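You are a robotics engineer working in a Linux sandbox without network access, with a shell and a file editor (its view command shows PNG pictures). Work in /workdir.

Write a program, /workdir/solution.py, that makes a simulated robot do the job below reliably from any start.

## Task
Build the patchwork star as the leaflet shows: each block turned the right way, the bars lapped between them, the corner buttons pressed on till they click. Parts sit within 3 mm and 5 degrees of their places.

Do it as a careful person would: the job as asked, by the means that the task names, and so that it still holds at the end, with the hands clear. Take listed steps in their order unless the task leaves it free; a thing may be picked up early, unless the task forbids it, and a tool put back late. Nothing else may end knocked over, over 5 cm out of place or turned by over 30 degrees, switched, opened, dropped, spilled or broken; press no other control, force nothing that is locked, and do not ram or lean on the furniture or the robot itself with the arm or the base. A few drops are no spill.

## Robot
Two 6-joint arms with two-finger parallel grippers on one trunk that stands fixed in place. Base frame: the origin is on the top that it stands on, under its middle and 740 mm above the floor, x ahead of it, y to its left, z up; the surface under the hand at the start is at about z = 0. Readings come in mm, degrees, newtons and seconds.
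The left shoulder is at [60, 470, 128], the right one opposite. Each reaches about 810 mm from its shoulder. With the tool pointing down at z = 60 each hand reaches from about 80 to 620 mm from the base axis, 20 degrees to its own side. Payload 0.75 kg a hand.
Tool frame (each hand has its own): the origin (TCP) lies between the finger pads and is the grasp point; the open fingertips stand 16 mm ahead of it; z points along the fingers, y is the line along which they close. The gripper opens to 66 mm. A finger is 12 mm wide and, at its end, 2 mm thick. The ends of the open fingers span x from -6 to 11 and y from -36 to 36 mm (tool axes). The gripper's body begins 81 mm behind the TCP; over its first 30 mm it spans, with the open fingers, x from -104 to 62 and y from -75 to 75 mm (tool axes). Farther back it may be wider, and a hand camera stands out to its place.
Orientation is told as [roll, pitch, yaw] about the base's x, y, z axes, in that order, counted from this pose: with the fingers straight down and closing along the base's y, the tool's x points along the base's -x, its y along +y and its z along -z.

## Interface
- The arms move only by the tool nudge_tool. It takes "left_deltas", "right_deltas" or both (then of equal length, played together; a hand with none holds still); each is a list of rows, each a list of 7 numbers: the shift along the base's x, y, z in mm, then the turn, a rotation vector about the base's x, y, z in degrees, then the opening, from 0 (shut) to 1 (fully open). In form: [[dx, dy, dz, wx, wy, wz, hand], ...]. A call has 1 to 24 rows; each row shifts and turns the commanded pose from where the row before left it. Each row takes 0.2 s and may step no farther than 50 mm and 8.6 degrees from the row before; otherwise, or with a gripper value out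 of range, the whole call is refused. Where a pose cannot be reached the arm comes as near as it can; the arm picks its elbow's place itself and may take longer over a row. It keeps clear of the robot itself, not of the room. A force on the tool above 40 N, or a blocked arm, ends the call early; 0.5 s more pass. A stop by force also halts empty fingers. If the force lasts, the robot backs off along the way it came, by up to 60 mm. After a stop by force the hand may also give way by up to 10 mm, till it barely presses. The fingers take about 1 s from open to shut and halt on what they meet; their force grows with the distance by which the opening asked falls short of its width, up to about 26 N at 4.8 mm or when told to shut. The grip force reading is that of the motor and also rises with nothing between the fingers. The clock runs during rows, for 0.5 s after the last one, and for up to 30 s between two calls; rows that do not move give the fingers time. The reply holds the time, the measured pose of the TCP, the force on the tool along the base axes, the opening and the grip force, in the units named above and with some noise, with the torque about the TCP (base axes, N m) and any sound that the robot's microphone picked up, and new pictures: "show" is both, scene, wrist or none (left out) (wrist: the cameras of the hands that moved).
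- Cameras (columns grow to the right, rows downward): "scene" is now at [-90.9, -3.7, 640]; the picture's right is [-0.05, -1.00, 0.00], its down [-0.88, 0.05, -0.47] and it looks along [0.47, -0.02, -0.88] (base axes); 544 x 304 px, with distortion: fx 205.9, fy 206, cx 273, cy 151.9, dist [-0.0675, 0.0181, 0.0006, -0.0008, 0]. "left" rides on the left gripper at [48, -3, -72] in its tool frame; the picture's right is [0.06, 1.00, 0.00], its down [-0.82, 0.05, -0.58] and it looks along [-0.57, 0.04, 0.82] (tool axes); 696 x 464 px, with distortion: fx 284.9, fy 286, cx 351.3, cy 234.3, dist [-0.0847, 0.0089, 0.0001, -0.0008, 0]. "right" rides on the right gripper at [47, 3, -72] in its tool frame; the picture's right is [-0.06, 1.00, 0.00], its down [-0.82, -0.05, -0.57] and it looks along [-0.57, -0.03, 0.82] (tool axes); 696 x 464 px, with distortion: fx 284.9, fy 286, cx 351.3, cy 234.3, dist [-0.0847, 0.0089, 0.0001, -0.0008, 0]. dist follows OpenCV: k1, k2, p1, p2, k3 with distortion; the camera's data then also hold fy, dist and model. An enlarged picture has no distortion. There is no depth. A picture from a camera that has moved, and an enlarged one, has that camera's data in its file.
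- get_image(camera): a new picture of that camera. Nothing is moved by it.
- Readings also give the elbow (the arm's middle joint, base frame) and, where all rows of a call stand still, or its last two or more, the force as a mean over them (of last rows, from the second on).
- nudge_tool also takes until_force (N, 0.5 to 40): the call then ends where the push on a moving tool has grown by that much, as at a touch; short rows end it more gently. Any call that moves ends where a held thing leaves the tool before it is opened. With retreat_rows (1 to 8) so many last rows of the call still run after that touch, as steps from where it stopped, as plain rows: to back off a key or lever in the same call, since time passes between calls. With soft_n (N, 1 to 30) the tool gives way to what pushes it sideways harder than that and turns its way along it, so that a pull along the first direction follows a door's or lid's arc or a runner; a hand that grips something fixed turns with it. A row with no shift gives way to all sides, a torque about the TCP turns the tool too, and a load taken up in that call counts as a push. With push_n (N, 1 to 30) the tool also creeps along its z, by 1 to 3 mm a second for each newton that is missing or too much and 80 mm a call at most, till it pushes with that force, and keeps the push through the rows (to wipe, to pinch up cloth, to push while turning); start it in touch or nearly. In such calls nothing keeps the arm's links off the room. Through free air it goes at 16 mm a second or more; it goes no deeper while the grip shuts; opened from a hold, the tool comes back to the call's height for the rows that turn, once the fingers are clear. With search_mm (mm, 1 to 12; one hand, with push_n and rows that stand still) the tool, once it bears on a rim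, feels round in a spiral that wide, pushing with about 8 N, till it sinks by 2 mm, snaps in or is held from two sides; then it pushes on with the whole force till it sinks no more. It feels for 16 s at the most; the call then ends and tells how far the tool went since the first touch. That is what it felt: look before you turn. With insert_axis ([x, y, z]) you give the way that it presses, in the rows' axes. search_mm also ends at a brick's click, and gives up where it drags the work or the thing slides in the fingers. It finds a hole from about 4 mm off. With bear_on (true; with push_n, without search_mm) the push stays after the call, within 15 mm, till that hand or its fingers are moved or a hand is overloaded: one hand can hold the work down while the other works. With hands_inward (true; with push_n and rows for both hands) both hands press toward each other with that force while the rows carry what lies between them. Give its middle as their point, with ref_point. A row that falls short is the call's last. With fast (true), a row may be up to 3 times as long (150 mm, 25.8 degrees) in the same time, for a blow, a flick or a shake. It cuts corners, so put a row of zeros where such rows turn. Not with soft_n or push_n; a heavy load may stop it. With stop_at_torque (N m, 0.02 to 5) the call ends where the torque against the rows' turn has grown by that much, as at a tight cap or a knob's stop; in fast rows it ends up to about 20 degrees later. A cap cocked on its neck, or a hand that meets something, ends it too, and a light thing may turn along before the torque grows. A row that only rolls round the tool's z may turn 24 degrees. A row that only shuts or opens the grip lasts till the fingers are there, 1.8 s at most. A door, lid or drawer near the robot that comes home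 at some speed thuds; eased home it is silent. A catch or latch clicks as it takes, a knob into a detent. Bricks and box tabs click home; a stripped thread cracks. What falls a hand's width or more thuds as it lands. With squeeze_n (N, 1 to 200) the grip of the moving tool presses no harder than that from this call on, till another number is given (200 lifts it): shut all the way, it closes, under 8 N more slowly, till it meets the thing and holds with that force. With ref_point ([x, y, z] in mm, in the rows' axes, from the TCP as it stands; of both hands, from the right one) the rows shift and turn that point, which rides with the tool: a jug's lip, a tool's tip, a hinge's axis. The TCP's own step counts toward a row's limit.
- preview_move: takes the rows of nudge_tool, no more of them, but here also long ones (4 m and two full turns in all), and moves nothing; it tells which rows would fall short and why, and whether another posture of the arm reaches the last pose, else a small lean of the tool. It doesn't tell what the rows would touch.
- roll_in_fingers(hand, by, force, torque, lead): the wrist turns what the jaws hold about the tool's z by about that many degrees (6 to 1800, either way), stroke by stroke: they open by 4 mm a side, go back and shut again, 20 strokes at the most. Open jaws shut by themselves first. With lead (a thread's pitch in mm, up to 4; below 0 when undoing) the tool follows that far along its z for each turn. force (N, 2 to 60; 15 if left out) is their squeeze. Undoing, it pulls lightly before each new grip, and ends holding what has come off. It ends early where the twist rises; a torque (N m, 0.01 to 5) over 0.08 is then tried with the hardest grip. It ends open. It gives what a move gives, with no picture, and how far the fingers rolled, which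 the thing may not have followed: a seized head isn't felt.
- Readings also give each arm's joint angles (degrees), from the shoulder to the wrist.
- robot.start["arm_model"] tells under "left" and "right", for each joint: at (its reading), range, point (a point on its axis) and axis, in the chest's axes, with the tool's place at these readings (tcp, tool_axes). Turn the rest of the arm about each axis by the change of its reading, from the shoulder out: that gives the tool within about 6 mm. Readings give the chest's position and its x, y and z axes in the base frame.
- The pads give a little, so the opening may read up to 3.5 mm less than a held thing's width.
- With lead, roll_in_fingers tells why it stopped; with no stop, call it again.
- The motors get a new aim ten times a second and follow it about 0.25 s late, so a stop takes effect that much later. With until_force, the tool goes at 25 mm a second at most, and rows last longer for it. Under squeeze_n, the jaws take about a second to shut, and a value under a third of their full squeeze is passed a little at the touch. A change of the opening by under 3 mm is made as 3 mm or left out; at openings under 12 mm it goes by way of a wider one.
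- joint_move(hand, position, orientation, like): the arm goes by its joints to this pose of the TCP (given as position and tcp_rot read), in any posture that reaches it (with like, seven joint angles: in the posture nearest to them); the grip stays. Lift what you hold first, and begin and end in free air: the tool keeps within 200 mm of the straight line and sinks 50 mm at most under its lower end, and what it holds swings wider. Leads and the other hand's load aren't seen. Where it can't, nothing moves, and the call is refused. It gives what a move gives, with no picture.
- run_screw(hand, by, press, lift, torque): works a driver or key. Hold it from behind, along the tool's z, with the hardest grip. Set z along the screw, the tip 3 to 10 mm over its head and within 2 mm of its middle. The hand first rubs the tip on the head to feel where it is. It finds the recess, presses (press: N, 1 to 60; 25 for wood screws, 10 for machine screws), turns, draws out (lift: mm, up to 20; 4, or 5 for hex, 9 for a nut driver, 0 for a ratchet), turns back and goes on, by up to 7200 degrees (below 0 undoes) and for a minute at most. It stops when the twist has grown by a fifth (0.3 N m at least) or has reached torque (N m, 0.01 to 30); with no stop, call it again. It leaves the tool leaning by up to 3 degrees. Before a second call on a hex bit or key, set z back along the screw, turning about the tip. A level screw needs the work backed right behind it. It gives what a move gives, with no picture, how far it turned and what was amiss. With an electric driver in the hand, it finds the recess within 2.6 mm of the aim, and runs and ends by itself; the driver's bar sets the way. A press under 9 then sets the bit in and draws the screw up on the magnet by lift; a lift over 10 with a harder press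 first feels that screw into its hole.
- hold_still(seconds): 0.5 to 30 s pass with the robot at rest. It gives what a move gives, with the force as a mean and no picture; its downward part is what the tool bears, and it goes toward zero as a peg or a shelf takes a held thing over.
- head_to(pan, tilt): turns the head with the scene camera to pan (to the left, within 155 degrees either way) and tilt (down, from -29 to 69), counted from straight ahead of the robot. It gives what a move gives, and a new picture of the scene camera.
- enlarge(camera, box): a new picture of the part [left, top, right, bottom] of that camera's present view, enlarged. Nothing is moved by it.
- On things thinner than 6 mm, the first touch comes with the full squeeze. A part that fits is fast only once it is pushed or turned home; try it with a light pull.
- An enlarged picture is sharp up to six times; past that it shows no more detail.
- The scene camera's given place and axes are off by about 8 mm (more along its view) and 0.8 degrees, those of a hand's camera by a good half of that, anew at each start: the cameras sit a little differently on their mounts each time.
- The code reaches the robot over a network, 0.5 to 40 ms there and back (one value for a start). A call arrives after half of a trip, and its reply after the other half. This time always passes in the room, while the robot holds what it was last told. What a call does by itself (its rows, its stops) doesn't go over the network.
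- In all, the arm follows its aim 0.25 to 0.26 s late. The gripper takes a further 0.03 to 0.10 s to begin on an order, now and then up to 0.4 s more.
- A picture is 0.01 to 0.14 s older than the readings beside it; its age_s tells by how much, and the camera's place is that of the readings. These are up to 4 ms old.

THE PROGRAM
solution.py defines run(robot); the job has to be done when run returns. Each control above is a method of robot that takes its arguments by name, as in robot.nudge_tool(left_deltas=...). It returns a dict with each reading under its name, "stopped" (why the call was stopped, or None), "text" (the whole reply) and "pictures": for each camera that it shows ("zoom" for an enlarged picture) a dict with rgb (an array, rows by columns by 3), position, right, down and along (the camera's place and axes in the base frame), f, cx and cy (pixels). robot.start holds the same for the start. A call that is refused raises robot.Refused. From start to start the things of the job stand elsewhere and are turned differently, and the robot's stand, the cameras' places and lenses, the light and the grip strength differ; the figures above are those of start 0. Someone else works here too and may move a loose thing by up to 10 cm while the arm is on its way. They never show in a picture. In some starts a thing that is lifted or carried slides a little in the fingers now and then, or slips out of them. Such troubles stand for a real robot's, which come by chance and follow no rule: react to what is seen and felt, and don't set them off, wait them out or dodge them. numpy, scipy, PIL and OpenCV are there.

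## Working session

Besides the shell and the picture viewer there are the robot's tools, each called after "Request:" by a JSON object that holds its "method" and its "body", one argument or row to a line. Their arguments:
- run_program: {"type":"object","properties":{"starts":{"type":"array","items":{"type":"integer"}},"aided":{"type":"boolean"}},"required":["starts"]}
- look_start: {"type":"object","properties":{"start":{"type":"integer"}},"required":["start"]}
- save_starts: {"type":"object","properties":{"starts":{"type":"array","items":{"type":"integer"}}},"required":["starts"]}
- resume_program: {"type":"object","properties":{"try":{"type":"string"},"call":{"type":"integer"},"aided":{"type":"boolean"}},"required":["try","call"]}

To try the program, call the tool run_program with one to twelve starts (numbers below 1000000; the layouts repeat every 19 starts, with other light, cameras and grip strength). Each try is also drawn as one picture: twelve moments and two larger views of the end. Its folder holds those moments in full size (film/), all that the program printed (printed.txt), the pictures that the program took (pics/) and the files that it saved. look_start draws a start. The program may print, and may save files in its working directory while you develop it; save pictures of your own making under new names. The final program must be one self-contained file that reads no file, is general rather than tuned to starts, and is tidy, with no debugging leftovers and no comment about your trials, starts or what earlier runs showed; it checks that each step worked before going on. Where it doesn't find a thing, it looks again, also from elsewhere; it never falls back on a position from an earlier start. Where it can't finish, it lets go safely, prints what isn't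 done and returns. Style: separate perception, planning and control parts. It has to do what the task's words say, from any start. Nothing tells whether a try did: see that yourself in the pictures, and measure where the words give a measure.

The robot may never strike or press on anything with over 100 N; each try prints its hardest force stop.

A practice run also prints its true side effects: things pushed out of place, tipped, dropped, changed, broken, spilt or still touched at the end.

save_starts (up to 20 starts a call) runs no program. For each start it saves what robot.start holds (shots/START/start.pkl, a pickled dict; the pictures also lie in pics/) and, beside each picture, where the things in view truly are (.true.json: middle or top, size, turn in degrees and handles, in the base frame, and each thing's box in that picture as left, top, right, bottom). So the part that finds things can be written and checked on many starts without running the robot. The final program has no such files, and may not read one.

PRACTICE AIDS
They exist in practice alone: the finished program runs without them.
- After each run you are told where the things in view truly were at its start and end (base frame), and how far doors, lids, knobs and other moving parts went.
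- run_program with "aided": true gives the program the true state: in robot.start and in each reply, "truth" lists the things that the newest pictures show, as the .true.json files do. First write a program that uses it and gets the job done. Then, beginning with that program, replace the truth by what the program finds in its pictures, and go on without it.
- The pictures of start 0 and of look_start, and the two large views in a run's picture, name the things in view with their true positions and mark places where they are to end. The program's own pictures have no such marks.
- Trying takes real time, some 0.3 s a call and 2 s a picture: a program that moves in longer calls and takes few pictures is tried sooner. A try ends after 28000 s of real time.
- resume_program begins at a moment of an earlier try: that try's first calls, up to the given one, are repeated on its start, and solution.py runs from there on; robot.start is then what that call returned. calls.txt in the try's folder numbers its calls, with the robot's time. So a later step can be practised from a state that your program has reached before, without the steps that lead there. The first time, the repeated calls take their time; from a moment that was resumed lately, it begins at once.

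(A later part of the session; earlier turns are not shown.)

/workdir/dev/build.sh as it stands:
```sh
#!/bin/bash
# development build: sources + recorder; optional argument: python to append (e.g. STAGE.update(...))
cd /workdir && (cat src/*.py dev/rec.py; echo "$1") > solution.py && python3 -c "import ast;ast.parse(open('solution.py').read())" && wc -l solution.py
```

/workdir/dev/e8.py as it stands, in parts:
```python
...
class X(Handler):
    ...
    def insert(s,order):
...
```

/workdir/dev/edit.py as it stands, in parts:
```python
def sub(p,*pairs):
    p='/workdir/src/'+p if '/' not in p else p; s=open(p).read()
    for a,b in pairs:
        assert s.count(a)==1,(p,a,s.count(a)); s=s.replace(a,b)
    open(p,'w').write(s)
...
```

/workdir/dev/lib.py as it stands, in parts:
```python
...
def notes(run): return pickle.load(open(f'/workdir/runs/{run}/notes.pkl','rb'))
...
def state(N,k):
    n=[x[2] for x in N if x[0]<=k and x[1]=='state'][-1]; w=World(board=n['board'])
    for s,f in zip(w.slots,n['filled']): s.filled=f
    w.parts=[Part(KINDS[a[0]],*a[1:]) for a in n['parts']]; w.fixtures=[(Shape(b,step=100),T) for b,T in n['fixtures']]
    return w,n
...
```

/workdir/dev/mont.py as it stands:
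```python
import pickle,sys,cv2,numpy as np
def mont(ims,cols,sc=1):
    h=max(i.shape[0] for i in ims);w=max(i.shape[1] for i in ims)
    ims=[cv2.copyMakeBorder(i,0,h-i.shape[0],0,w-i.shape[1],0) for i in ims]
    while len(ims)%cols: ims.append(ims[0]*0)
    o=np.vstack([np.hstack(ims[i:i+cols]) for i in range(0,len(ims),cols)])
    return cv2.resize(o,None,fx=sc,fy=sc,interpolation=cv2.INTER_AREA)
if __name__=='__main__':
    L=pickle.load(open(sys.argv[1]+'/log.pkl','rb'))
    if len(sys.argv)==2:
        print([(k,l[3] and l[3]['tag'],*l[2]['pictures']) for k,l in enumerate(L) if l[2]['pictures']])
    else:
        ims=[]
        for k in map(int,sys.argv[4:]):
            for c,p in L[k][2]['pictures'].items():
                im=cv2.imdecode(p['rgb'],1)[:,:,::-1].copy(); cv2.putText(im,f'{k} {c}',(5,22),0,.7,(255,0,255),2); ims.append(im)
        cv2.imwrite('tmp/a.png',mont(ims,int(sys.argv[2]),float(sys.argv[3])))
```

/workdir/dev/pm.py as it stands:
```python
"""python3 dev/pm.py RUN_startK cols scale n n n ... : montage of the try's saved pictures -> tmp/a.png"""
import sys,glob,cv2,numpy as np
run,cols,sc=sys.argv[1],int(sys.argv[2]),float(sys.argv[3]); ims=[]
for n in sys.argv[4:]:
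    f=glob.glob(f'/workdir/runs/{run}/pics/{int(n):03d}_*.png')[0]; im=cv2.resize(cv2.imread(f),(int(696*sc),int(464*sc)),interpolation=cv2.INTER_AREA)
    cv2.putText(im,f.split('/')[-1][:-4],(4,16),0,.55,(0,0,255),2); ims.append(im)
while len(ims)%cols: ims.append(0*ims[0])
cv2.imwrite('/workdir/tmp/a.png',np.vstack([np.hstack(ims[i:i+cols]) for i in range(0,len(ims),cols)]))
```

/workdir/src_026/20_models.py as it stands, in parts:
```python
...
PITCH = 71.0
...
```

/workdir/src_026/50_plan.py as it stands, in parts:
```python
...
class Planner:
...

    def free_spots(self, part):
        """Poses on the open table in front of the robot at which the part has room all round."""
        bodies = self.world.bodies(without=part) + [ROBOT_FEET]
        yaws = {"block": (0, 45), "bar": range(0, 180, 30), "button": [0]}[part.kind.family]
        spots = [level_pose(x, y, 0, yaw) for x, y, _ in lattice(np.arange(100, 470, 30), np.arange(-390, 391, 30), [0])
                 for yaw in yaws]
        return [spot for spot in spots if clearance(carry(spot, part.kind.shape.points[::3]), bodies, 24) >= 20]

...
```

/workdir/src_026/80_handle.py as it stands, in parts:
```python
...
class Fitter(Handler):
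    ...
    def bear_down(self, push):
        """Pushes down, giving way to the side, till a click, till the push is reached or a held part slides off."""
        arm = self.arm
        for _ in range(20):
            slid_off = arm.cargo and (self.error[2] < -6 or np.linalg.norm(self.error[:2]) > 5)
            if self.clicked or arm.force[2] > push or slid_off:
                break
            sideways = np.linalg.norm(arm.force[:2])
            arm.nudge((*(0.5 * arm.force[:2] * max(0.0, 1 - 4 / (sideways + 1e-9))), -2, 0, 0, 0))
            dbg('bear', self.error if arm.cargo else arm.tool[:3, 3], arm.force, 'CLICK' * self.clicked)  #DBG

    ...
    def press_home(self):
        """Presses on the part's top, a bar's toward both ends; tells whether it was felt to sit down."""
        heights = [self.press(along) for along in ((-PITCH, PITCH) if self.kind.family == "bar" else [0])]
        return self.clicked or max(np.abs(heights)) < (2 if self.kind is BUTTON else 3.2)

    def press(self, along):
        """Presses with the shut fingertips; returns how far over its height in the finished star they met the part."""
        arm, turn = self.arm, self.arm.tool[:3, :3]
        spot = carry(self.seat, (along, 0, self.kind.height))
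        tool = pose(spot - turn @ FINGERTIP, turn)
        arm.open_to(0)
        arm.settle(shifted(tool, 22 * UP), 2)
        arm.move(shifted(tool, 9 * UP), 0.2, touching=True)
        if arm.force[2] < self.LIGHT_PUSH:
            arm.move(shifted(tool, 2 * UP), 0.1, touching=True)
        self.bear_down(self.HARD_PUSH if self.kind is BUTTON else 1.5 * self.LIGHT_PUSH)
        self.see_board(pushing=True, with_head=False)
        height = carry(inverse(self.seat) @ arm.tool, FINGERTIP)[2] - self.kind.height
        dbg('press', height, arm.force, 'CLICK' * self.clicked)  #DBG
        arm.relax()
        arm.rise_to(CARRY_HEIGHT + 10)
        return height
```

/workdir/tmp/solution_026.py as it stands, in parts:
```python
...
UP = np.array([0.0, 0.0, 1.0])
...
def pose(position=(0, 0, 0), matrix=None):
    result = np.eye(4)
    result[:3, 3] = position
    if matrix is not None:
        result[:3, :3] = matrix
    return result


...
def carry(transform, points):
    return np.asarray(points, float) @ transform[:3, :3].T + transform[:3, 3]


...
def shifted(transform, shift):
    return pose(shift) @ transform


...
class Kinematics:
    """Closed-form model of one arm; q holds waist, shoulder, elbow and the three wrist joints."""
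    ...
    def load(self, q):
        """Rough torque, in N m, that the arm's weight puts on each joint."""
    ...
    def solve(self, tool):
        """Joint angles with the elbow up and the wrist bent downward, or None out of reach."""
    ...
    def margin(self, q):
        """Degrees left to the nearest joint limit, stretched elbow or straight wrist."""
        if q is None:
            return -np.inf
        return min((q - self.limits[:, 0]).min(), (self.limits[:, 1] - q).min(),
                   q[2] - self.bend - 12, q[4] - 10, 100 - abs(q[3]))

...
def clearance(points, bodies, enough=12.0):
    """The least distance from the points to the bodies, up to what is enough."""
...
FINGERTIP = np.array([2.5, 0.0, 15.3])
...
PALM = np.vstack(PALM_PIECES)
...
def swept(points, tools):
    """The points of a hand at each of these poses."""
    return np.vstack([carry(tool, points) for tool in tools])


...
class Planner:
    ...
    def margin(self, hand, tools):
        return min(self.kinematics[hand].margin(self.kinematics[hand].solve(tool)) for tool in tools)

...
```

View /workdir/tmp/a.png

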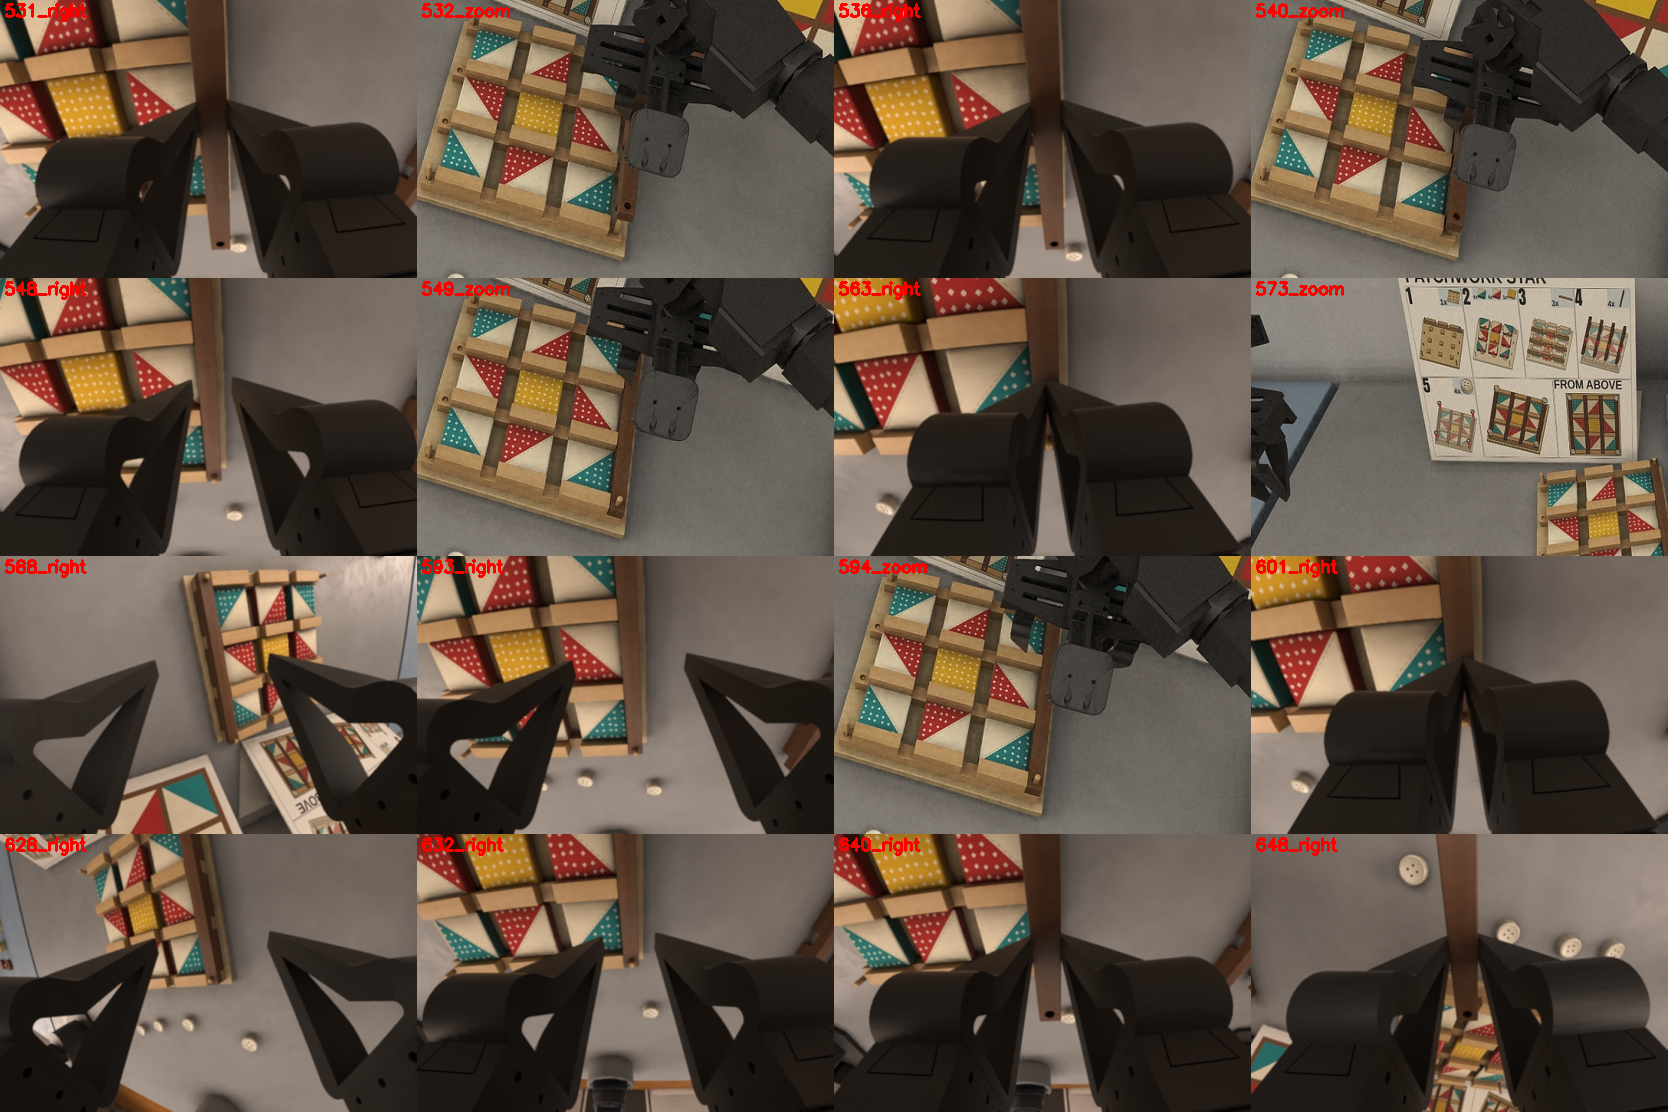

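```bash
cd /workdir && cat dev/lib.py dev/rec.py; for r in runs/02[1-5]_start*; do [ -f $r/dbg.txt ] && awk -v r=$r '$2=="MOVE"{k=$3" "$4" "$5} $2=="VISIT"{k="visit "$3" "$4} $2=="CHECK"{c=$0} $2=="press" && k!~/button/{print r, k, $3, "|", substr(c,1,70)}' $r/dbg.txt; done | head -60
```

```text
import pickle,sys,glob,time,types
import numpy as np, cv2
src=''.join(open(f).read() for f in sorted(glob.glob('/workdir/src/*.py')))
exec(compile(src,'src','exec'),globals())
sys.path.insert(0,'/workdir/dev')
from mont import mont
np.set_printoptions(suppress=True,precision=2,linewidth=200)
def load(run): return pickle.load(open(f'/workdir/runs/{run}/log.pkl','rb'))
def pdata(entry,cam=None):
    ps=entry[2]['pictures']; p=dict(ps[cam or next(iter(ps))]); p['rgb']=cv2.imdecode(p['rgb'],1); return p
def canvas(pic,sc=1): return cv2.resize(pic.rgb[:,:,::-1],None,fx=sc,fy=sc,interpolation=cv2.INTER_CUBIC)
def dots(im,pic,P,col=(255,0,0),r=None):
    r=r or max(.9,im.shape[1]/pic.size[0]*.3)
    sc=im.shape[1]/pic.size[0]
    for u in pic.project(P):
        if abs(u).max()<5000:
            p=((u+.5)*sc-.5)*16; cv2.circle(im,(int(p[0]),int(p[1])),int(r*16),col,-1,cv2.LINE_AA,4)
    return im
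def shade(im,pic):
    sc=im.shape[1]/pic.size[0]
    for h in pic.shadows:
        s=np.vstack([np.linspace(a,b,60) for a,b in zip(h,np.roll(h,-1,0))]); dots(im,pic,carry(pic.place,np.c_[s,np.ones(len(s))]*50),(0,255,0),.7)
    return im
I4=np.eye(4)
VERB=[0]
def dbg(*a):
    if VERB[0]: print(*[round(float(v),2) if isinstance(v,float) else v for v in a])
def calib(st):
    x,M,B=pickle.load(open('/workdir/tmp/cal.pkl','rb'))[st]; return x,M,B
def handpic(L,k,h,cal,cam=None):
    x,M,B=cal; K=Kinematics(L[0][2],h); o=x[12*HANDS.index(h):][:12]; r=L[k][2]
    T=K.forward(K.read(r,h)+o[:6]); C=T@M[h]@twist_pose(o[6:])
    return Picture(pdata(L[k],cam),C,[carry(T,c) for s in(-1,1) for c in finger_corners(r[h+'_finger_gap'],s)]),T
def residuals(pic,pieces,place,others=()):
    P,Tn=visible_edges(pic,pieces,place,others); px=pic.project(P); al=pic.project(P+.1*Tn)-px; n=al[:,::-1]*(-1,1)/np.linalg.norm(al,axis=1,keepdims=True)
    f,s=pic.edges_across(px,n,3); v=s*np.exp(-.5*(f/1.2)**2); t=v.sum(1)
    return P,(v*f).sum(1)/(t+1e-9),t/(t+.2),n
def show(pic,pieces,place,others=(),sc=2,im=None):
    P,r,w,n=residuals(pic,pieces,place,others); im=shade(canvas(pic,sc),pic) if im is None else im
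    dots(im,pic,P[w>.4],(255,0,0)); dots(im,pic,P[w<=.4],(0,0,255)); return im
PAL=np.zeros((2100,3),np.uint8)
for n_,c_ in dict(grey=(110,110,110),cream=(255,255,255),board=(150,220,240),light=(0,140,255),dark=(20,50,110),red=(0,0,230),teal=(160,160,0),yellow=(0,240,240)).items(): PAL[colour_bits(n_)]=c_
def scene(run,n=0):
    L=load(run); E=[l for l in L[1:] if l[0]=='enlarge'][4*n:4*n+4]; d=[pdata(l) for l in E]
    return L,Picture(stitched(d,620),camera_pose(d[0]))
def truth_pose(t,dyaw=0): return level_pose(*t['centre'][:2],0,t['yaw']+dyaw)
KINDS={k.name:k for k in (TEAL,RED,YELLOW,LIGHT,DARK,BUTTON)}
def notes(run): return pickle.load(open(f'/workdir/runs/{run}/notes.pkl','rb'))
def looked(L,N,k):
    n=[x[2] for x in N if k in(x[0],x[2].get('k')) and x[1] in('look','check','hover')][0]; h=n['hand']; k=n.get('k',k)
    pic=Picture(pdata(L[k],h),n['cam'],[carry(n['tool'],c) for s in(-1,1) for c in finger_corners(L[k][2][h+'_finger_gap'],s)])
    w=World(board=n['board'])
    for s,f in zip(w.slots,n['filled']): s.filled=f
    return pic,w,KINDS[n['kind']],n
def overlay(L,N,k,sc=2):
    pic,w,kind,n=looked(L,N,k); im=show(pic,w.assembly(),w.board,[(kind.shape,n['place'])],sc)
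    P,r,t,_=residuals(pic,[(kind.shape,I4)],n['place'],w.bodies()); dots(im,pic,P[t>.4],(0,255,255)); dots(im,pic,P[t<=.4],(255,0,255)); return im
def state(N,k):
    n=[x[2] for x in N if x[0]<=k and x[1]=='state'][-1]; w=World(board=n['board'])
    for s,f in zip(w.slots,n['filled']): s.filled=f
    w.parts=[Part(KINDS[a[0]],*a[1:]) for a in n['parts']]; w.fixtures=[(Shape(b,step=100),T) for b,T in n['fixtures']]
    return w,n
def overviews(L): return [k for k,l in enumerate(L) if l[0]=='head_to' and k+4<len(L) and all(x[0]=='enlarge' for x in L[k+1:k+5])]
def overview(L,N,k):
    w,n=state(N,max(k,[x[0] for x in N if x[1]=='state'][0])); p=Picture(stitched([pdata(l) for l in L[k+1:k+5]],600),camera_pose(pdata(L[k],'scene'))@n['head'])
    return ColourView(p,n['whites']['scene']),w
def u8(im): return im.clip(0,255).astype(np.uint8)
def armmodel(L,N,h):
    n=[x[2] for x in N if x[1]=='state'][0]; m=ArmModel.__new__(ArmModel); m.kinematics=Kinematics(L[0][2],h); m.rated_mount=n['mounts'][h]; m.errors=n['errors'][h]; return m
def tool_at(L,m,k,h): return m.tool(m.kinematics.read(L[k][2],h))
def moves(run):
    out=[]
    for l in open(f'/workdir/runs/{run}/dbg.txt'):
        w=l.split()
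        if w[1]=='MOVE': out.append(dict(k=int(w[0]),hand=w[2],kind=w[3],lean=int(w[-3]),reach=int(w[-1]),ev=[]))
        elif out: out[-1]['ev'].append((int(w[0]),w[1]))
    return out

def keep(*a,**k): pass
def seek_views(N,k):
    n=[x[2] for x in N if x[0]==k and x[1]=='seek'][0]
    return [ColourView(Picture({**d,'rgb':cv2.imdecode(d['rgb'],1)},place,bl),white) for d,place,bl,white in n['views']],KINDS[n['kind']],n['spot']
TRIED=[]
import pickle, time, traceback
np.set_printoptions(suppress=True,precision=2,linewidth=200)
REC=[]; RESUME={}; RESUMES=[]
def dbg(*a):
    with open('dbg.txt','a') as f: print(len(REC[0].log)-1 if REC else '',*[round(v,2) if isinstance(v,float) else v for v in a],file=f)
class Rec:
    """development wrapper: logs every call"""
    def __init__(s,robot):
        if RESUMES: RESUME.update(min(RESUMES,key=lambda r:abs(r['clock']-robot.start['clock'])))
        s.robot=robot; s.start={**RESUME['start'],**{k:v for k,v in robot.start.items() if k!='pictures'}} if RESUME else robot.start; s.Refused=robot.Refused; s.t0=time.time(); s.tag=None
        s.log=[('start',{},s.strip(s.start),None)]; s.extra=lambda:{}; REC[:]=[s]; s.notes=[]
    def strip(s,r):
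        o={k:v for k,v in r.items() if k!='pictures'}
        o['pictures']={c:{k:(v if k!='rgb' else cv2.imencode('.png',v)[1]) for k,v in p.items()} for c,p in r.get('pictures',{}).items()}
        return o
    def __getattr__(s,name):
        def f(**kw):
            r=getattr(s.robot,name)(**kw)
            s.log.append((name,kw,s.strip(r),dict(tag=s.tag,t=time.time()-s.t0,**s.extra())))
            return r
        return f
    def save(s): pickle.dump(s.log,open('log.pkl','wb')); pickle.dump(s.notes,open('notes.pkl','wb')); print('real time',round(time.time()-s.t0))
def keep(what,**kw): REC[0].notes.append((len(REC[0].log)-1,what,kw))
def snapshot(w):
    keep('state',board=w.world.board,filled=[s.filled for s in w.world.slots],parts=[(p.kind.name,p.place,p.stray) for p in w.world.parts],
         fixtures=[(s.boxes,T) for s,T in w.world.fixtures],errors={h:a.model.errors for h,a in w.arms.items()},
         mounts={h:a.model.rated_mount for h,a in w.arms.items()},aims={h:a.aim for h,a in w.arms.items()},
         head=w.head_correction,whites=dict(w.whites),busy=w.busy and w.busy.hand)
STAGE=dict(block=0,bar=0,button=0,roll=0.0,most=0)
LOT=[]
def stage(job,move):
    """practice only: lets a part fall on its way, to exercise the recovery"""
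    ws=job.workshop
    if RESUME and move.part.kind.family!=RESUME['family']: job.PATIENCE=0; raise Setback('end of the practice')
    if not LOT: LOT[:]=[np.random.default_rng(int(REC[0].start['pictures']['scene']['rgb'].sum())),0]
    rng=LOT[0]
    if rng.random()>=STAGE[move.part.kind.family] or LOT[1]>=STAGE['most']: return
    LOT[1]+=1
    h=Handler(ws,move); h.take(); arm=h.arm; K=arm.kinematics
    end=shifted(move.goal,(CARRY_HEIGHT-move.goal[2,3])*UP)@inverse(arm.cargo.place)
    t=rng.uniform(.1,1); mid=K.forward(K.route(arm.angles,arm.angles_for(end),[t])[0])
    roll=0
    if rng.random()<STAGE['roll']:
        roll=rng.uniform(30,50)*rng.choice([-1,1]); tilted=shifted(mid,25*UP)@twist_pose((0,0,0,roll,0,0))
        if K.margin(K.solve(tilted))>3: mid=tilted
        else: roll=0
    ws.swing(arm,mid)
    dbg('STAGED',move.part.kind.name,h.place[:3,3],round(t,2),round(roll))
    arm.open_to(66); arm.open_to(0)
    raise Setback('staged drop')
TRIED=[]

def restore(job):
    if not RESUME: return
    ws=job.workshop; n=RESUME['state']; w=ws.world; kinds={k.name:k for k in (TEAL,RED,YELLOW,LIGHT,DARK,BUTTON)}
    w.board=n['board']; w.parts=[Part(kinds[a[0]],*a[1:]) for a in n['parts']]; w.fixtures=[(Shape(b,step=100),T) for b,T in n['fixtures']]
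    for s,f in zip(w.slots,n['filled']): s.filled=f
    if RESUME['taken'] is not None: w.parts.remove(min(w.parts,key=lambda p:np.linalg.norm(p.place[:2,3]-RESUME['taken'])))
    for h,a in ws.arms.items(): a.model.errors=n['errors'][h]; a.model.rated_mount=n['mounts'][h]; a.note(a.reply)
    ws.head_correction=n['head']; ws.whites.update(n['whites']); ws.busy=next((a for a in ws.arms.values() if a.away),None); job.calibrated=True
runs/021_start213 visit right dark -0.1 | 549 CHECK 1.0 [ 0.42  0.21  0.74 -0.02 -0.21  0.01]
runs/021_start213 visit right dark 0.04 | 549 CHECK 1.0 [ 0.42  0.21  0.74 -0.02 -0.21  0.01]
runs/025_start221 visit right light 0.93 | 739 CHECK 0.99 [-0.08 -0.21 -0.88  0.04  0.39  0.05]
runs/025_start221 visit right light 0.36 | 739 CHECK 0.99 [-0.08 -0.21 -0.88  0.04  0.39  0.05]
runs/025_start222 left dark bar 1.33 | 516 CHECK 0.99 [-0.05  0.21  6.73 -0.02  2.05  0.04]
runs/025_start222 left dark bar 1.31 | 516 CHECK 0.99 [-0.05  0.21  6.73 -0.02  2.05  0.04]
```

```bash
cd /workdir && cat src/10_geom.py | sed -n 70,208p; grep -n "def find_leaflets" -A48 src/35_find.py
```

```text
def nearest_rotation(matrix):
    left, _, right = np.linalg.svd(matrix)
    return left @ right


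def camera_pose(data):
    return pose(data["position"], nearest_rotation(np.c_[data["right"], data["down"], data["along"]]))


class Kinematics:
    """Closed-form model of one arm; q holds waist, shoulder, elbow and the three wrist joints."""

    JOINTS = [0, 1, 3, 4, 5, 6]

    def __init__(self, start, hand):
        model = start["arm_model"][hand]
        points = np.array(model["point"], float)
        self.sign = np.sign(model["axis"][0][2])
        self.shoulder = points[1] + np.round(start["chest position"])
        self.limits = np.array(model["range"], float)[self.JOINTS]
        upper = points[3] - points[1]
        self.upper = np.linalg.norm(upper)
        self.fore = np.linalg.norm(points[5] - points[3])
        self.hand = np.linalg.norm(np.array(model["tcp"]) - points[5])
        azimuth = np.radians(self.sign * model["at"][0])
        outward = upper[:2] @ [np.cos(azimuth), np.sin(azimuth)]
        self.bend = np.degrees(np.arctan2(outward, upper[2])) - model["at"][1]

    def chain(self, q):
        """Returns the elbow, the wrist's middle, the tool's pose and the six joint axes."""
        waist = rotation((0, 0, self.sign * q[0]))
        elbow = self.shoulder + self.upper * (waist @ rotation((0, q[1] + self.bend, 0)))[:, 2]
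        forearm = waist @ rotation((0, q[1] + q[2], 0)) @ rotation((0, 0, self.sign * q[3]))
        wrist = elbow + self.fore * forearm[:, 2]
        tool = forearm @ rotation((0, q[4], 0)) @ rotation((0, 0, self.sign * q[5]))
        axes = np.array([self.sign * UP, waist[:, 1], waist[:, 1],
                         self.sign * forearm[:, 2], forearm[:, 1], self.sign * tool[:, 2]])
        return elbow, wrist, pose(wrist + self.hand * tool[:, 2], tool), axes

    def forward(self, q):
        return self.chain(q)[2]

    def load(self, q):
        """Rough torque, in N m, that the arm's weight puts on each joint."""
        elbow, wrist, tool, axes = self.chain(q)
        on_wrist = 0.8 * (carry(tool, (-10, 0, -100)) - wrist)
        on_elbow = on_wrist + 1.45 * (wrist - elbow)
        on_shoulder = on_elbow + 2.2 * (elbow - self.shoulder)
        levers = np.array([on_shoulder, on_shoulder, on_elbow, on_wrist, on_wrist, on_wrist])
        return 9.81e-3 * (levers[:, 0] * axes[:, 1] - levers[:, 1] * axes[:, 0])

    def solve(self, tool):
        """Joint angles with the elbow up and the wrist bent downward, or None out of reach."""
        x, y, z = tool[:3, 3] - self.hand * tool[:3, 2] - self.shoulder
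        reach = np.sqrt(x * x + y * y + z * z)
        cosine = (reach ** 2 - self.upper ** 2 - self.fore ** 2) / (2 * self.upper * self.fore)
        if abs(cosine) >= 1:
            return None
        knee = np.arccos(cosine)
        upper = np.arctan2(np.hypot(x, y), z) - np.arctan2(self.fore * np.sin(knee), self.upper + self.fore * cosine)
        azimuth, upper, knee = np.degrees([np.arctan2(y, x), upper, knee])
        w = (rotation((0, 0, azimuth)) @ rotation((0, upper + knee, 0))).T @ tool[:3, :3]
        roll, pitch, spin = np.degrees([np.arctan2(w[1, 2], w[0, 2]), np.arccos(np.clip(w[2, 2], -1, 1)),
                                        np.arctan2(w[2, 1], -w[2, 0])])
        return np.array([self.sign * azimuth, upper - self.bend, knee + self.bend,
                         self.sign * roll, pitch, self.sign * spin])

    def margin(self, q):
        """Degrees left to the nearest joint limit, stretched elbow or straight wrist."""
        if q is None:
            return -np.inf
        return min((q - self.limits[:, 0]).min(), (self.limits[:, 1] - q).min(),
                   q[2] - self.bend - 12, q[4] - 10, 100 - abs(q[3]))

    def read(self, reply, hand):
        """Joint angles, finer than their own readings, from all readings of the arm together."""
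        angles = np.array(reply[hand + "_joint angles"], float)[self.JOINTS]
        turn = Rotation.from_euler("xyz", reply[hand + "_tcp_rot"], degrees=True).as_matrix() @ FINGERS_DOWN

        def misfit(q):
            elbow, _, tool, _ = self.chain(q)
            return np.r_[tool[:3, 3] - reply[hand + "_position"], 0.7 * (elbow - reply[hand + "_elbow"]),
                         2 * rotation_vector(tool[:3, :3] @ turn.T), 2 * (q - angles)]

        here = misfit(angles)
        slopes = np.array([misfit(angles + step) - here for step in np.eye(6) * 0.01]).T / 0.01
        return angles - np.linalg.lstsq(slopes, here, rcond=None)[0]

    def route(self, q_from, q_to, fractions):
        """Joint angles on a way that swings the wrist round the shoulder and keeps a held thing level."""
        ends = [self.chain(q) for q in (q_from, q_to)]
        polar = [np.array([np.hypot(*(wrist - self.shoulder)[:2]), np.radians(self.sign * q[0]), wrist[2]])
                 for (_, wrist, _, _), q in zip(ends, (q_from, q_to))]
        first, last = (tool[:3, :3] for _, _, tool, _ in ends)
        rough = self.sign * ((q_to[0] - q_from[0]) - (q_to[5] - q_from[5]))
        exact = np.degrees(np.arctan2(last[1, 1], last[0, 1]) - np.arctan2(first[1, 1], first[0, 1]))
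        yaw = rough + wrap(exact - rough)
        rest = rotation_vector(first.T @ rotation((0, 0, -yaw)) @ last)
        way = []
        for t in fractions:
            radius, azimuth, height = polar[0] + t * (polar[1] - polar[0])
            turn = rotation((0, 0, yaw * t)) @ first @ rotation(rest * t)
            wrist = np.r_[self.shoulder[:2] + radius * np.array([np.cos(azimuth), np.sin(azimuth)]), height]
            way.append(self.solve(pose(wrist + self.hand * turn[:, 2], turn)))
        return way


class ArmModel:
    """Where one hand and its camera truly are for given joint readings.

    errors holds six joint offsets, six joint flexes per N m of load, and the twist of the camera's mount.
    """

    SPREAD = np.array([3] * 6 + [0.01, 0.1, 0.3, 0.7, 0.5, 0.3] + [4, 4, 7, 0.4, 0.4, 0.4])

    def __init__(self, start, hand):
        self.kinematics = Kinematics(start, hand)
        rated_tool = self.kinematics.forward(self.kinematics.read(start, hand))
        self.rated_mount = inverse(rated_tool) @ camera_pose(start["pictures"][hand])
        self.errors = np.zeros(len(self.SPREAD))

    @property
    def mount(self):
        return self.rated_mount @ twist_pose(self.errors[12:])

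    def true_angles(self, q):
        return q + self.errors[:6] + self.errors[6:12] * self.kinematics.load(q + self.errors[:6])

    def readings(self, angles):
        """The joint readings at which the joints truly stand at these angles."""
        q = angles - self.errors[:6]
        for _ in range(2):
            q = q + angles - self.true_angles(q)
        return q

    def tool(self, q):
        return self.kinematics.forward(self.true_angles(q))
138:def find_leaflets(view):
139-    """The standing leaflets as (shape, pose): slabs that lean back from the near edges of large pale patches."""
140-    pale = (view.layer(0) & colour_bits(*PALE) > 0).astype(np.uint8)
141-    pale[TABLE_X < 380] = 0
142-    count, labels, stats, _ = cv2.connectedComponentsWithStats(pale)
143-    leaflets = []
144-    for label in range(1, count):
145-        if stats[label, cv2.CC_STAT_AREA] * CELL ** 2 < 5000 or stats[label, cv2.CC_STAT_WIDTH] * CELL < 120:
146-            continue
147-        patch = labels == label
148-        rows, columns = np.nonzero(patch & ~np.roll(patch, 1, axis=0) & (np.cumsum(patch, axis=0) == 1))
149-        edge = np.c_[TABLE_X[rows], TABLE_Y[columns], 0 * rows]
150-        lines = [level_pose(*point, yaw) for point in edge[::4] for yaw in np.arange(-30, 30.1, 1)]
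151-        foot = max(lines, key=lambda line: np.sum(abs(carry(inverse(line), edge)[:, 0]) < 2.5))
152-        local = carry(inverse(foot), edge)
153-        across = local[abs(local[:, 0]) < 35, 1]
154-        place = foot @ twist_pose((0, 0, 0, 0, LEAFLET_LEAN, 0))
155-        printed = view.at(carry(place, lattice([0], np.arange(across.min(), across.max(), 3), np.arange(0, 200, 3))))
156-        if np.ptp(across) > 100 and all(np.mean(printed == colour_bits(name)) > 0.002 for name in ("teal", "red")):
157-            box = (0, across.min() - 5, -30), (80, across.max() + 5, LEAFLET_HEIGHT)
158-            leaflets.append((Shape([box], step=100), place))
159-    return leaflets
160-
161-
162-def fit_part(picture, kind, guess, others=(), reach=6, spread=(4, 4, 2, 0.3, 0.3, 5)):
163-    """Fits a part that lies near a guessed pose; a bar is also tried a little aside."""
164-    best = Fit(guess)
165-    for across in (0, -5, 5) if kind.family == "bar" else (0,):
166-        for along in (0, -7, 7, -14, 14) if kind.family == "bar" else (0,):
167-            fit = fit_edges([picture], kind.pieces, guess @ level_pose(along, across), spread, others, reach)
168-            best = max(best, fit, key=lambda each: each.quality)
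169-        if not 0.5 < best.quality < 0.85:
170-            break
171-    return best
172-
173-
174-def turned_right(view, kind, place):
175-    """Whether a split block shows its coloured half where this pose has it."""
176-    quarters = range(0, kind.symmetry, 90) if kind.family == "block" else [0]
177-    return max(quarters, key=lambda yaw: view.likeness(kind, place @ level_pose(0, 0, 0, yaw))) == 0
178-
179-
180-def pattern(picture, kind, place, height):
181-    """How strongly circles on the face at this height are patterned, by a block's dots or a button's four holes."""
182-    angles, offsets = np.linspace(0, 2 * np.pi, 96, endpoint=False), np.linspace(-3, 3, 9)
183-    circle = np.c_[np.cos(angles), np.sin(angles), 0 * angles] * (BUTTON_HOLES if kind is BUTTON else 0.7 * BLOCK_HALF)
184-    middles = lattice(offsets, offsets, [height])
185-    pixels = np.array([picture.project(carry(place, circle + middle)) for middle in middles])
186-    waves = np.linalg.norm(np.fft.rfft(np.log(sample(picture.light, pixels)), axis=1), axis=2) / len(angles)
```

```bash
cd /workdir
cat > tmp/presscheck.py <<'EOF'
import sys; sys.path.insert(0,'/workdir/dev'); from lib import *
for run in sorted(glob.glob('/workdir/runs/025_start*'))+sorted(glob.glob('/workdir/runs/023_start*')):
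    run=run.split('/')[-1]
    try: L=load(run); N=notes(run)
    except Exception as e: continue
    out=[]
    for k,what,n in N:
        if what=='check' and 'bar' in n['kind']:
            w,_=state(N,k); K=Kinematics(L[0][2],n['hand']); kind=KINDS[n['kind']]; turn=n['tool'][:3,:3]
            for side in(-1,1):
                row=[]
                for along in (71,54,18,0):
                    tool=pose(carry(n['seat'],(side*along,0,kind.height))-turn@FINGERTIP,turn); tools=(tool,shifted(tool,72*UP))
                    row.append((round(max(-99,min(K.margin(K.solve(t)) for t in tools))),round(clearance(swept(PALM,tools),w.fixtures,30))))
                if row[0][0]<=0 or row[0][1]<=3: out.append((n['hand'],n['kind'],row))
    print(run,len(out)); [print('   ',o) for o in out]
EOF
python3 tmp/presscheck.py; grep -n "LEAFLET_LEAN\b.*=\|LEAFLET_HEIGHT.*=" src/*.py
```

```text
025_start219 3
    ('right', 'light bar', [(-99, 30), (-2, 30), (24, 30), (25, 30)])
    ('right', 'light bar', [(-99, 30), (-99, 30), (-99, 30), (10, 30)])
    ('left', 'light bar', [(-99, 30), (-99, 30), (-99, 30), (2, 30)])
025_start220 3
    ('right', 'light bar', [(-99, 30), (-99, 30), (9, 30), (22, 30)])
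    ('right', 'light bar', [(-99, 30), (-99, 30), (21, 30), (23, 30)])
    ('right', 'light bar', [(-99, 30), (-99, 30), (-99, 30), (6, 30)])
025_start221 1
    ('right', 'light bar', [(-5, 30), (14, 30), (32, 30), (36, 30)])
025_start222 3
    ('right', 'light bar', [(-99, 30), (-99, 30), (15, 30), (24, 30)])
    ('left', 'light bar', [(-99, 30), (-99, 30), (4, 30), (18, 30)])
    ('right', 'dark bar', [(-99, 30), (-99, 30), (15, 30), (23, 30)])
025_start223 4
    ('right', 'light bar', [(-99, 30), (7, 30), (26, 30), (31, 30)])
    ('right', 'dark bar', [(-99, 30), (-7, 30), (22, 30), (29, 30)])
    ('left', 'dark bar', [(-99, 30), (-99, 30), (5, 30), (18, 30)])
    ('left', 'dark bar', [(-99, 30), (-99, 30), (6, 30), (18, 30)])
025_start224 4
    ('right', 'light bar', [(-99, 30), (-99, 30), (16, 30), (26, 30)])
    ('right', 'light bar', [(-99, 30), (-99, 30), (16, 30), (25, 30)])
    ('left', 'light bar', [(-99, 30), (-3, 30), (26, 30), (32, 30)])
    ('right', 'dark bar', [(-99, 30), (-99, 30), (18, 30), (25, 30)])
025_start225 1
    ('right', 'dark bar', [(-99, 30), (-99, 30), (7, 30), (14, 30)])
025_start226 4
    ('right', 'light bar', [(-99, 30), (-99, 30), (19, 30), (22, 30)])
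    ('right', 'light bar', [(-99, 30), (-99, 30), (-99, 30), (7, 30)])
    ('left', 'light bar', [(-99, 30), (-99, 30), (20, 30), (27, 30)])
    ('right', 'dark bar', [(-99, 30), (-99, 30), (-99, 30), (5, 30)])
025_start227 1
    ('left', 'dark bar', [(-99, 30), (6, 30), (24, 30), (30, 30)])
025_start228 2
    ('right', 'light bar', [(-99, 30), (-99, 30), (5, 30), (17, 30)])
    ('right', 'dark bar', [(-99, 30), (-99, 30), (-99, 30), (6, 30)])
025_start229 3
    ('right', 'light bar', [(-99, 30), (8, 30), (30, 30), (34, 30)])
    ('right', 'light bar', [(-99, 30), (-99, 30), (12, 30), (22, 30)])
    ('right', 'dark bar', [(-99, 30), (-99, 30), (-99, 30), (4, 30)])
025_start306 3
    ('right', 'light bar', [(-7, 30), (14, 30), (32, 30), (35, 30)])
    ('right', 'light bar', [(-99, 30), (-99, 30), (4, 30), (17, 30)])
    ('right', 'dark bar', [(-99, 30), (-99, 30), (-99, 30), (5, 30)])
023_start214 1
    ('right', 'dark bar', [(-99, 30), (-99, 30), (-99, 30), (-11, 30)])
src/35_find.py:11:LEAFLET_LEAN, LEAFLET_HEIGHT = 17.0, 320.0
```

```bash
cd /workdir && ls runs/024_start306/pics/*.png | xargs -n1 basename | grep -v zoom | tail -40 | tr '\n' ' '; cat runs/024_start306/printed.txt
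```

```text
809_left.png 812_left.png 816_right.png 818_right.png 822_right.png 824_right.png 829_right.png 833_right.png 836_right.png 848_right.png 853_scene.png 858_scene.png 863_scene.png 870_right.png 872_right.png 878_scene.png 883_scene.png 888_scene.png 895_right.png 897_right.png 903_scene.png 908_scene.png 913_scene.png 920_right.png 922_right.png 928_scene.png 933_scene.png 938_scene.png 944_right.png 948_right.png 954_scene.png 959_scene.png 964_scene.png 971_right.png 973_right.png 978_scene.png 983_scene.png 988_scene.png 995_right.png 997_right.png Setback: something lies where the red block was to be put down.
Setback: the button does not sit in its place.
Setback: no button is to be found.
Setback: the button can't be gripped.
Setback: the button can't be gripped.
Setback: the button can't be gripped.
Setback: the button can't be gripped.
Setback: the button can't be gripped.
Setback: the button can't be gripped.
Setback: the button can't be gripped.
Setback: the button can't be gripped.
Setback: the button can't be gripped.
Setback: the button can't be gripped.
Setback: the button can't be gripped.
Setback: the button can't be gripped.
Not in place: button.
```

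```bash
cd /workdir && python3 - <<'EOF'
import sys
sys.path.insert(0,'dev')
from edit import sub
sub('50_plan.py',
('''    def free_spots(self, part):''','''    def pressing(self, hand, turn, kind, seat, side):
        """The tool's pose with its shut fingertips on a seated part's top, as far to one side as the arm reaches."""
        spots = (carry(seat, (side * along, 0, kind.height)) for along in (PITCH, 54, 18, 0))
        tools = [pose(spot - turn @ FINGERTIP, turn) for spot in spots]
        return next((tool for tool in tools if self.margin(hand, (tool, shifted(tool, 40 * UP))) > 3), tools[-1])

    def free_spots(self, part):'''))
sub('80_handle.py',
('''[self.press(along) for along in ((-PITCH, PITCH) if self.kind.family == "bar" else [0])]''','''[self.press(side) for side in ((-1, 1) if self.kind.family == "bar" else [0])]'''),
('''    def press(self, along):''','''    def press(self, side):'''),
('''        arm, turn = self.arm, self.arm.tool[:3, :3]
        spot = carry(self.seat, (along, 0, self.kind.height))
        tool = pose(spot - turn @ FINGERTIP, turn)
''','''        arm = self.arm
        tool = self.workshop.planner.pressing(arm.hand, arm.tool[:3, :3], self.kind, self.seat, side)
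'''))
EOF
python3 dev/pm.py 024_start306 3 0.8 836 848 870 872 895 897 944 948 995
```

```text
(no output)
```

View /workdir/tmp/a.png

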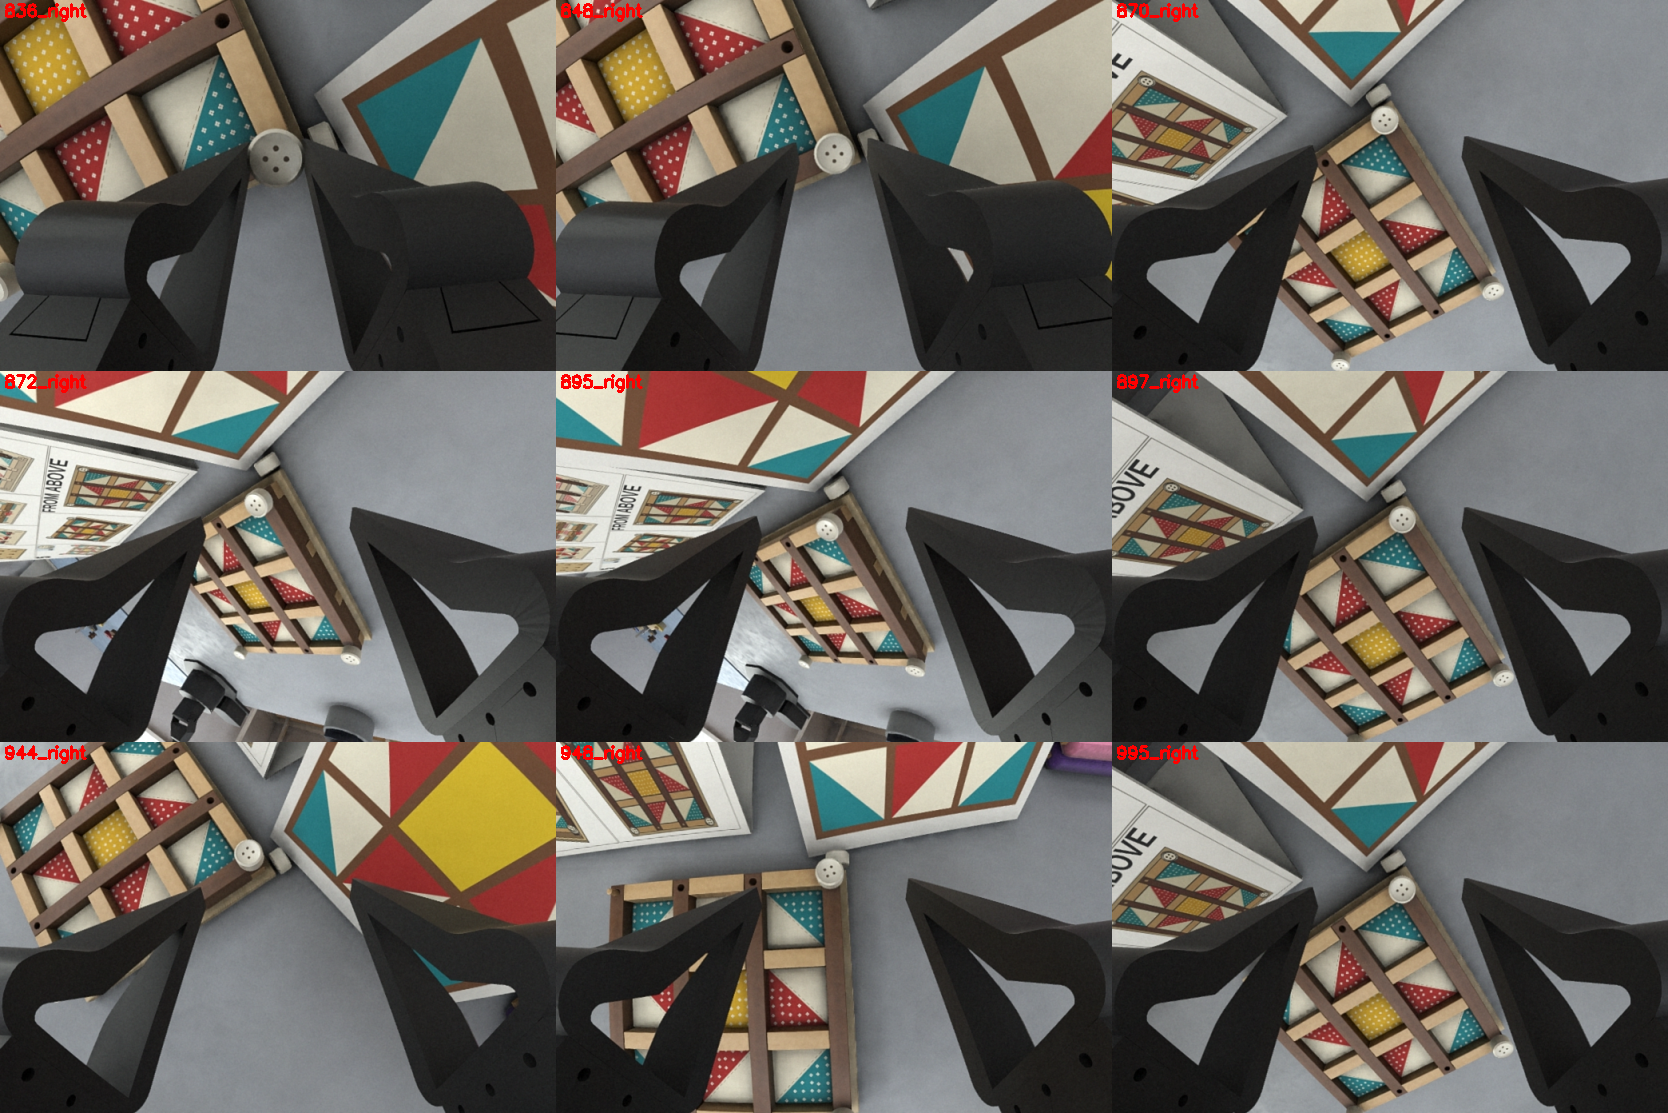

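```bash
cd /workdir && dev/build.sh '
_ms=Fitter.make_sure
Fitter.make_sure=lambda s,by_sight:_ms(s,by_sight and s.kind.family!="bar")
' && cat dev/sum.py | head -30
```

```text
2532 solution.py
import sys,re,glob
for d in sorted(glob.glob(f'/workdir/runs/{sys.argv[1]}_start*'),key=lambda s:int(s.split('start')[1])):
    try: lines=open(d+'/dbg.txt').read().split('\n')
    except FileNotFoundError: continue
    out=[]; 
    for l in lines:
        k=l.split(' ')[0]
        if ' RESULT ' in l:
            n=l.split()[2][0].upper() if 'button' not in l else 'o'; t=l.split()[-1]
            out.append(n+(f'{t}@{k}' if t!='1' else ''))
        elif 'SETBACK' in l: out.append(f'[{k}:'+re.sub(r'the |arm was stopped: stopped in row \d+ \(\w+ hand\)|; the com.*|\(the read.*','',l.split('SETBACK ')[1])[:48]+']')
        elif l.split()[1:2] and l.split()[1] in('STAGED','SEEK','FOUND','RESCUE','HANDOVER','VISIT'): out.append(l.split()[1].lower()+'@'+k)
        elif ' down ' in l: out.append('~')
        elif ' press ' in l and (not out or out[-1][0]!='P'): out.append(f'P@{k}')
    print(d.split('start')[1],' '.join(out))
```

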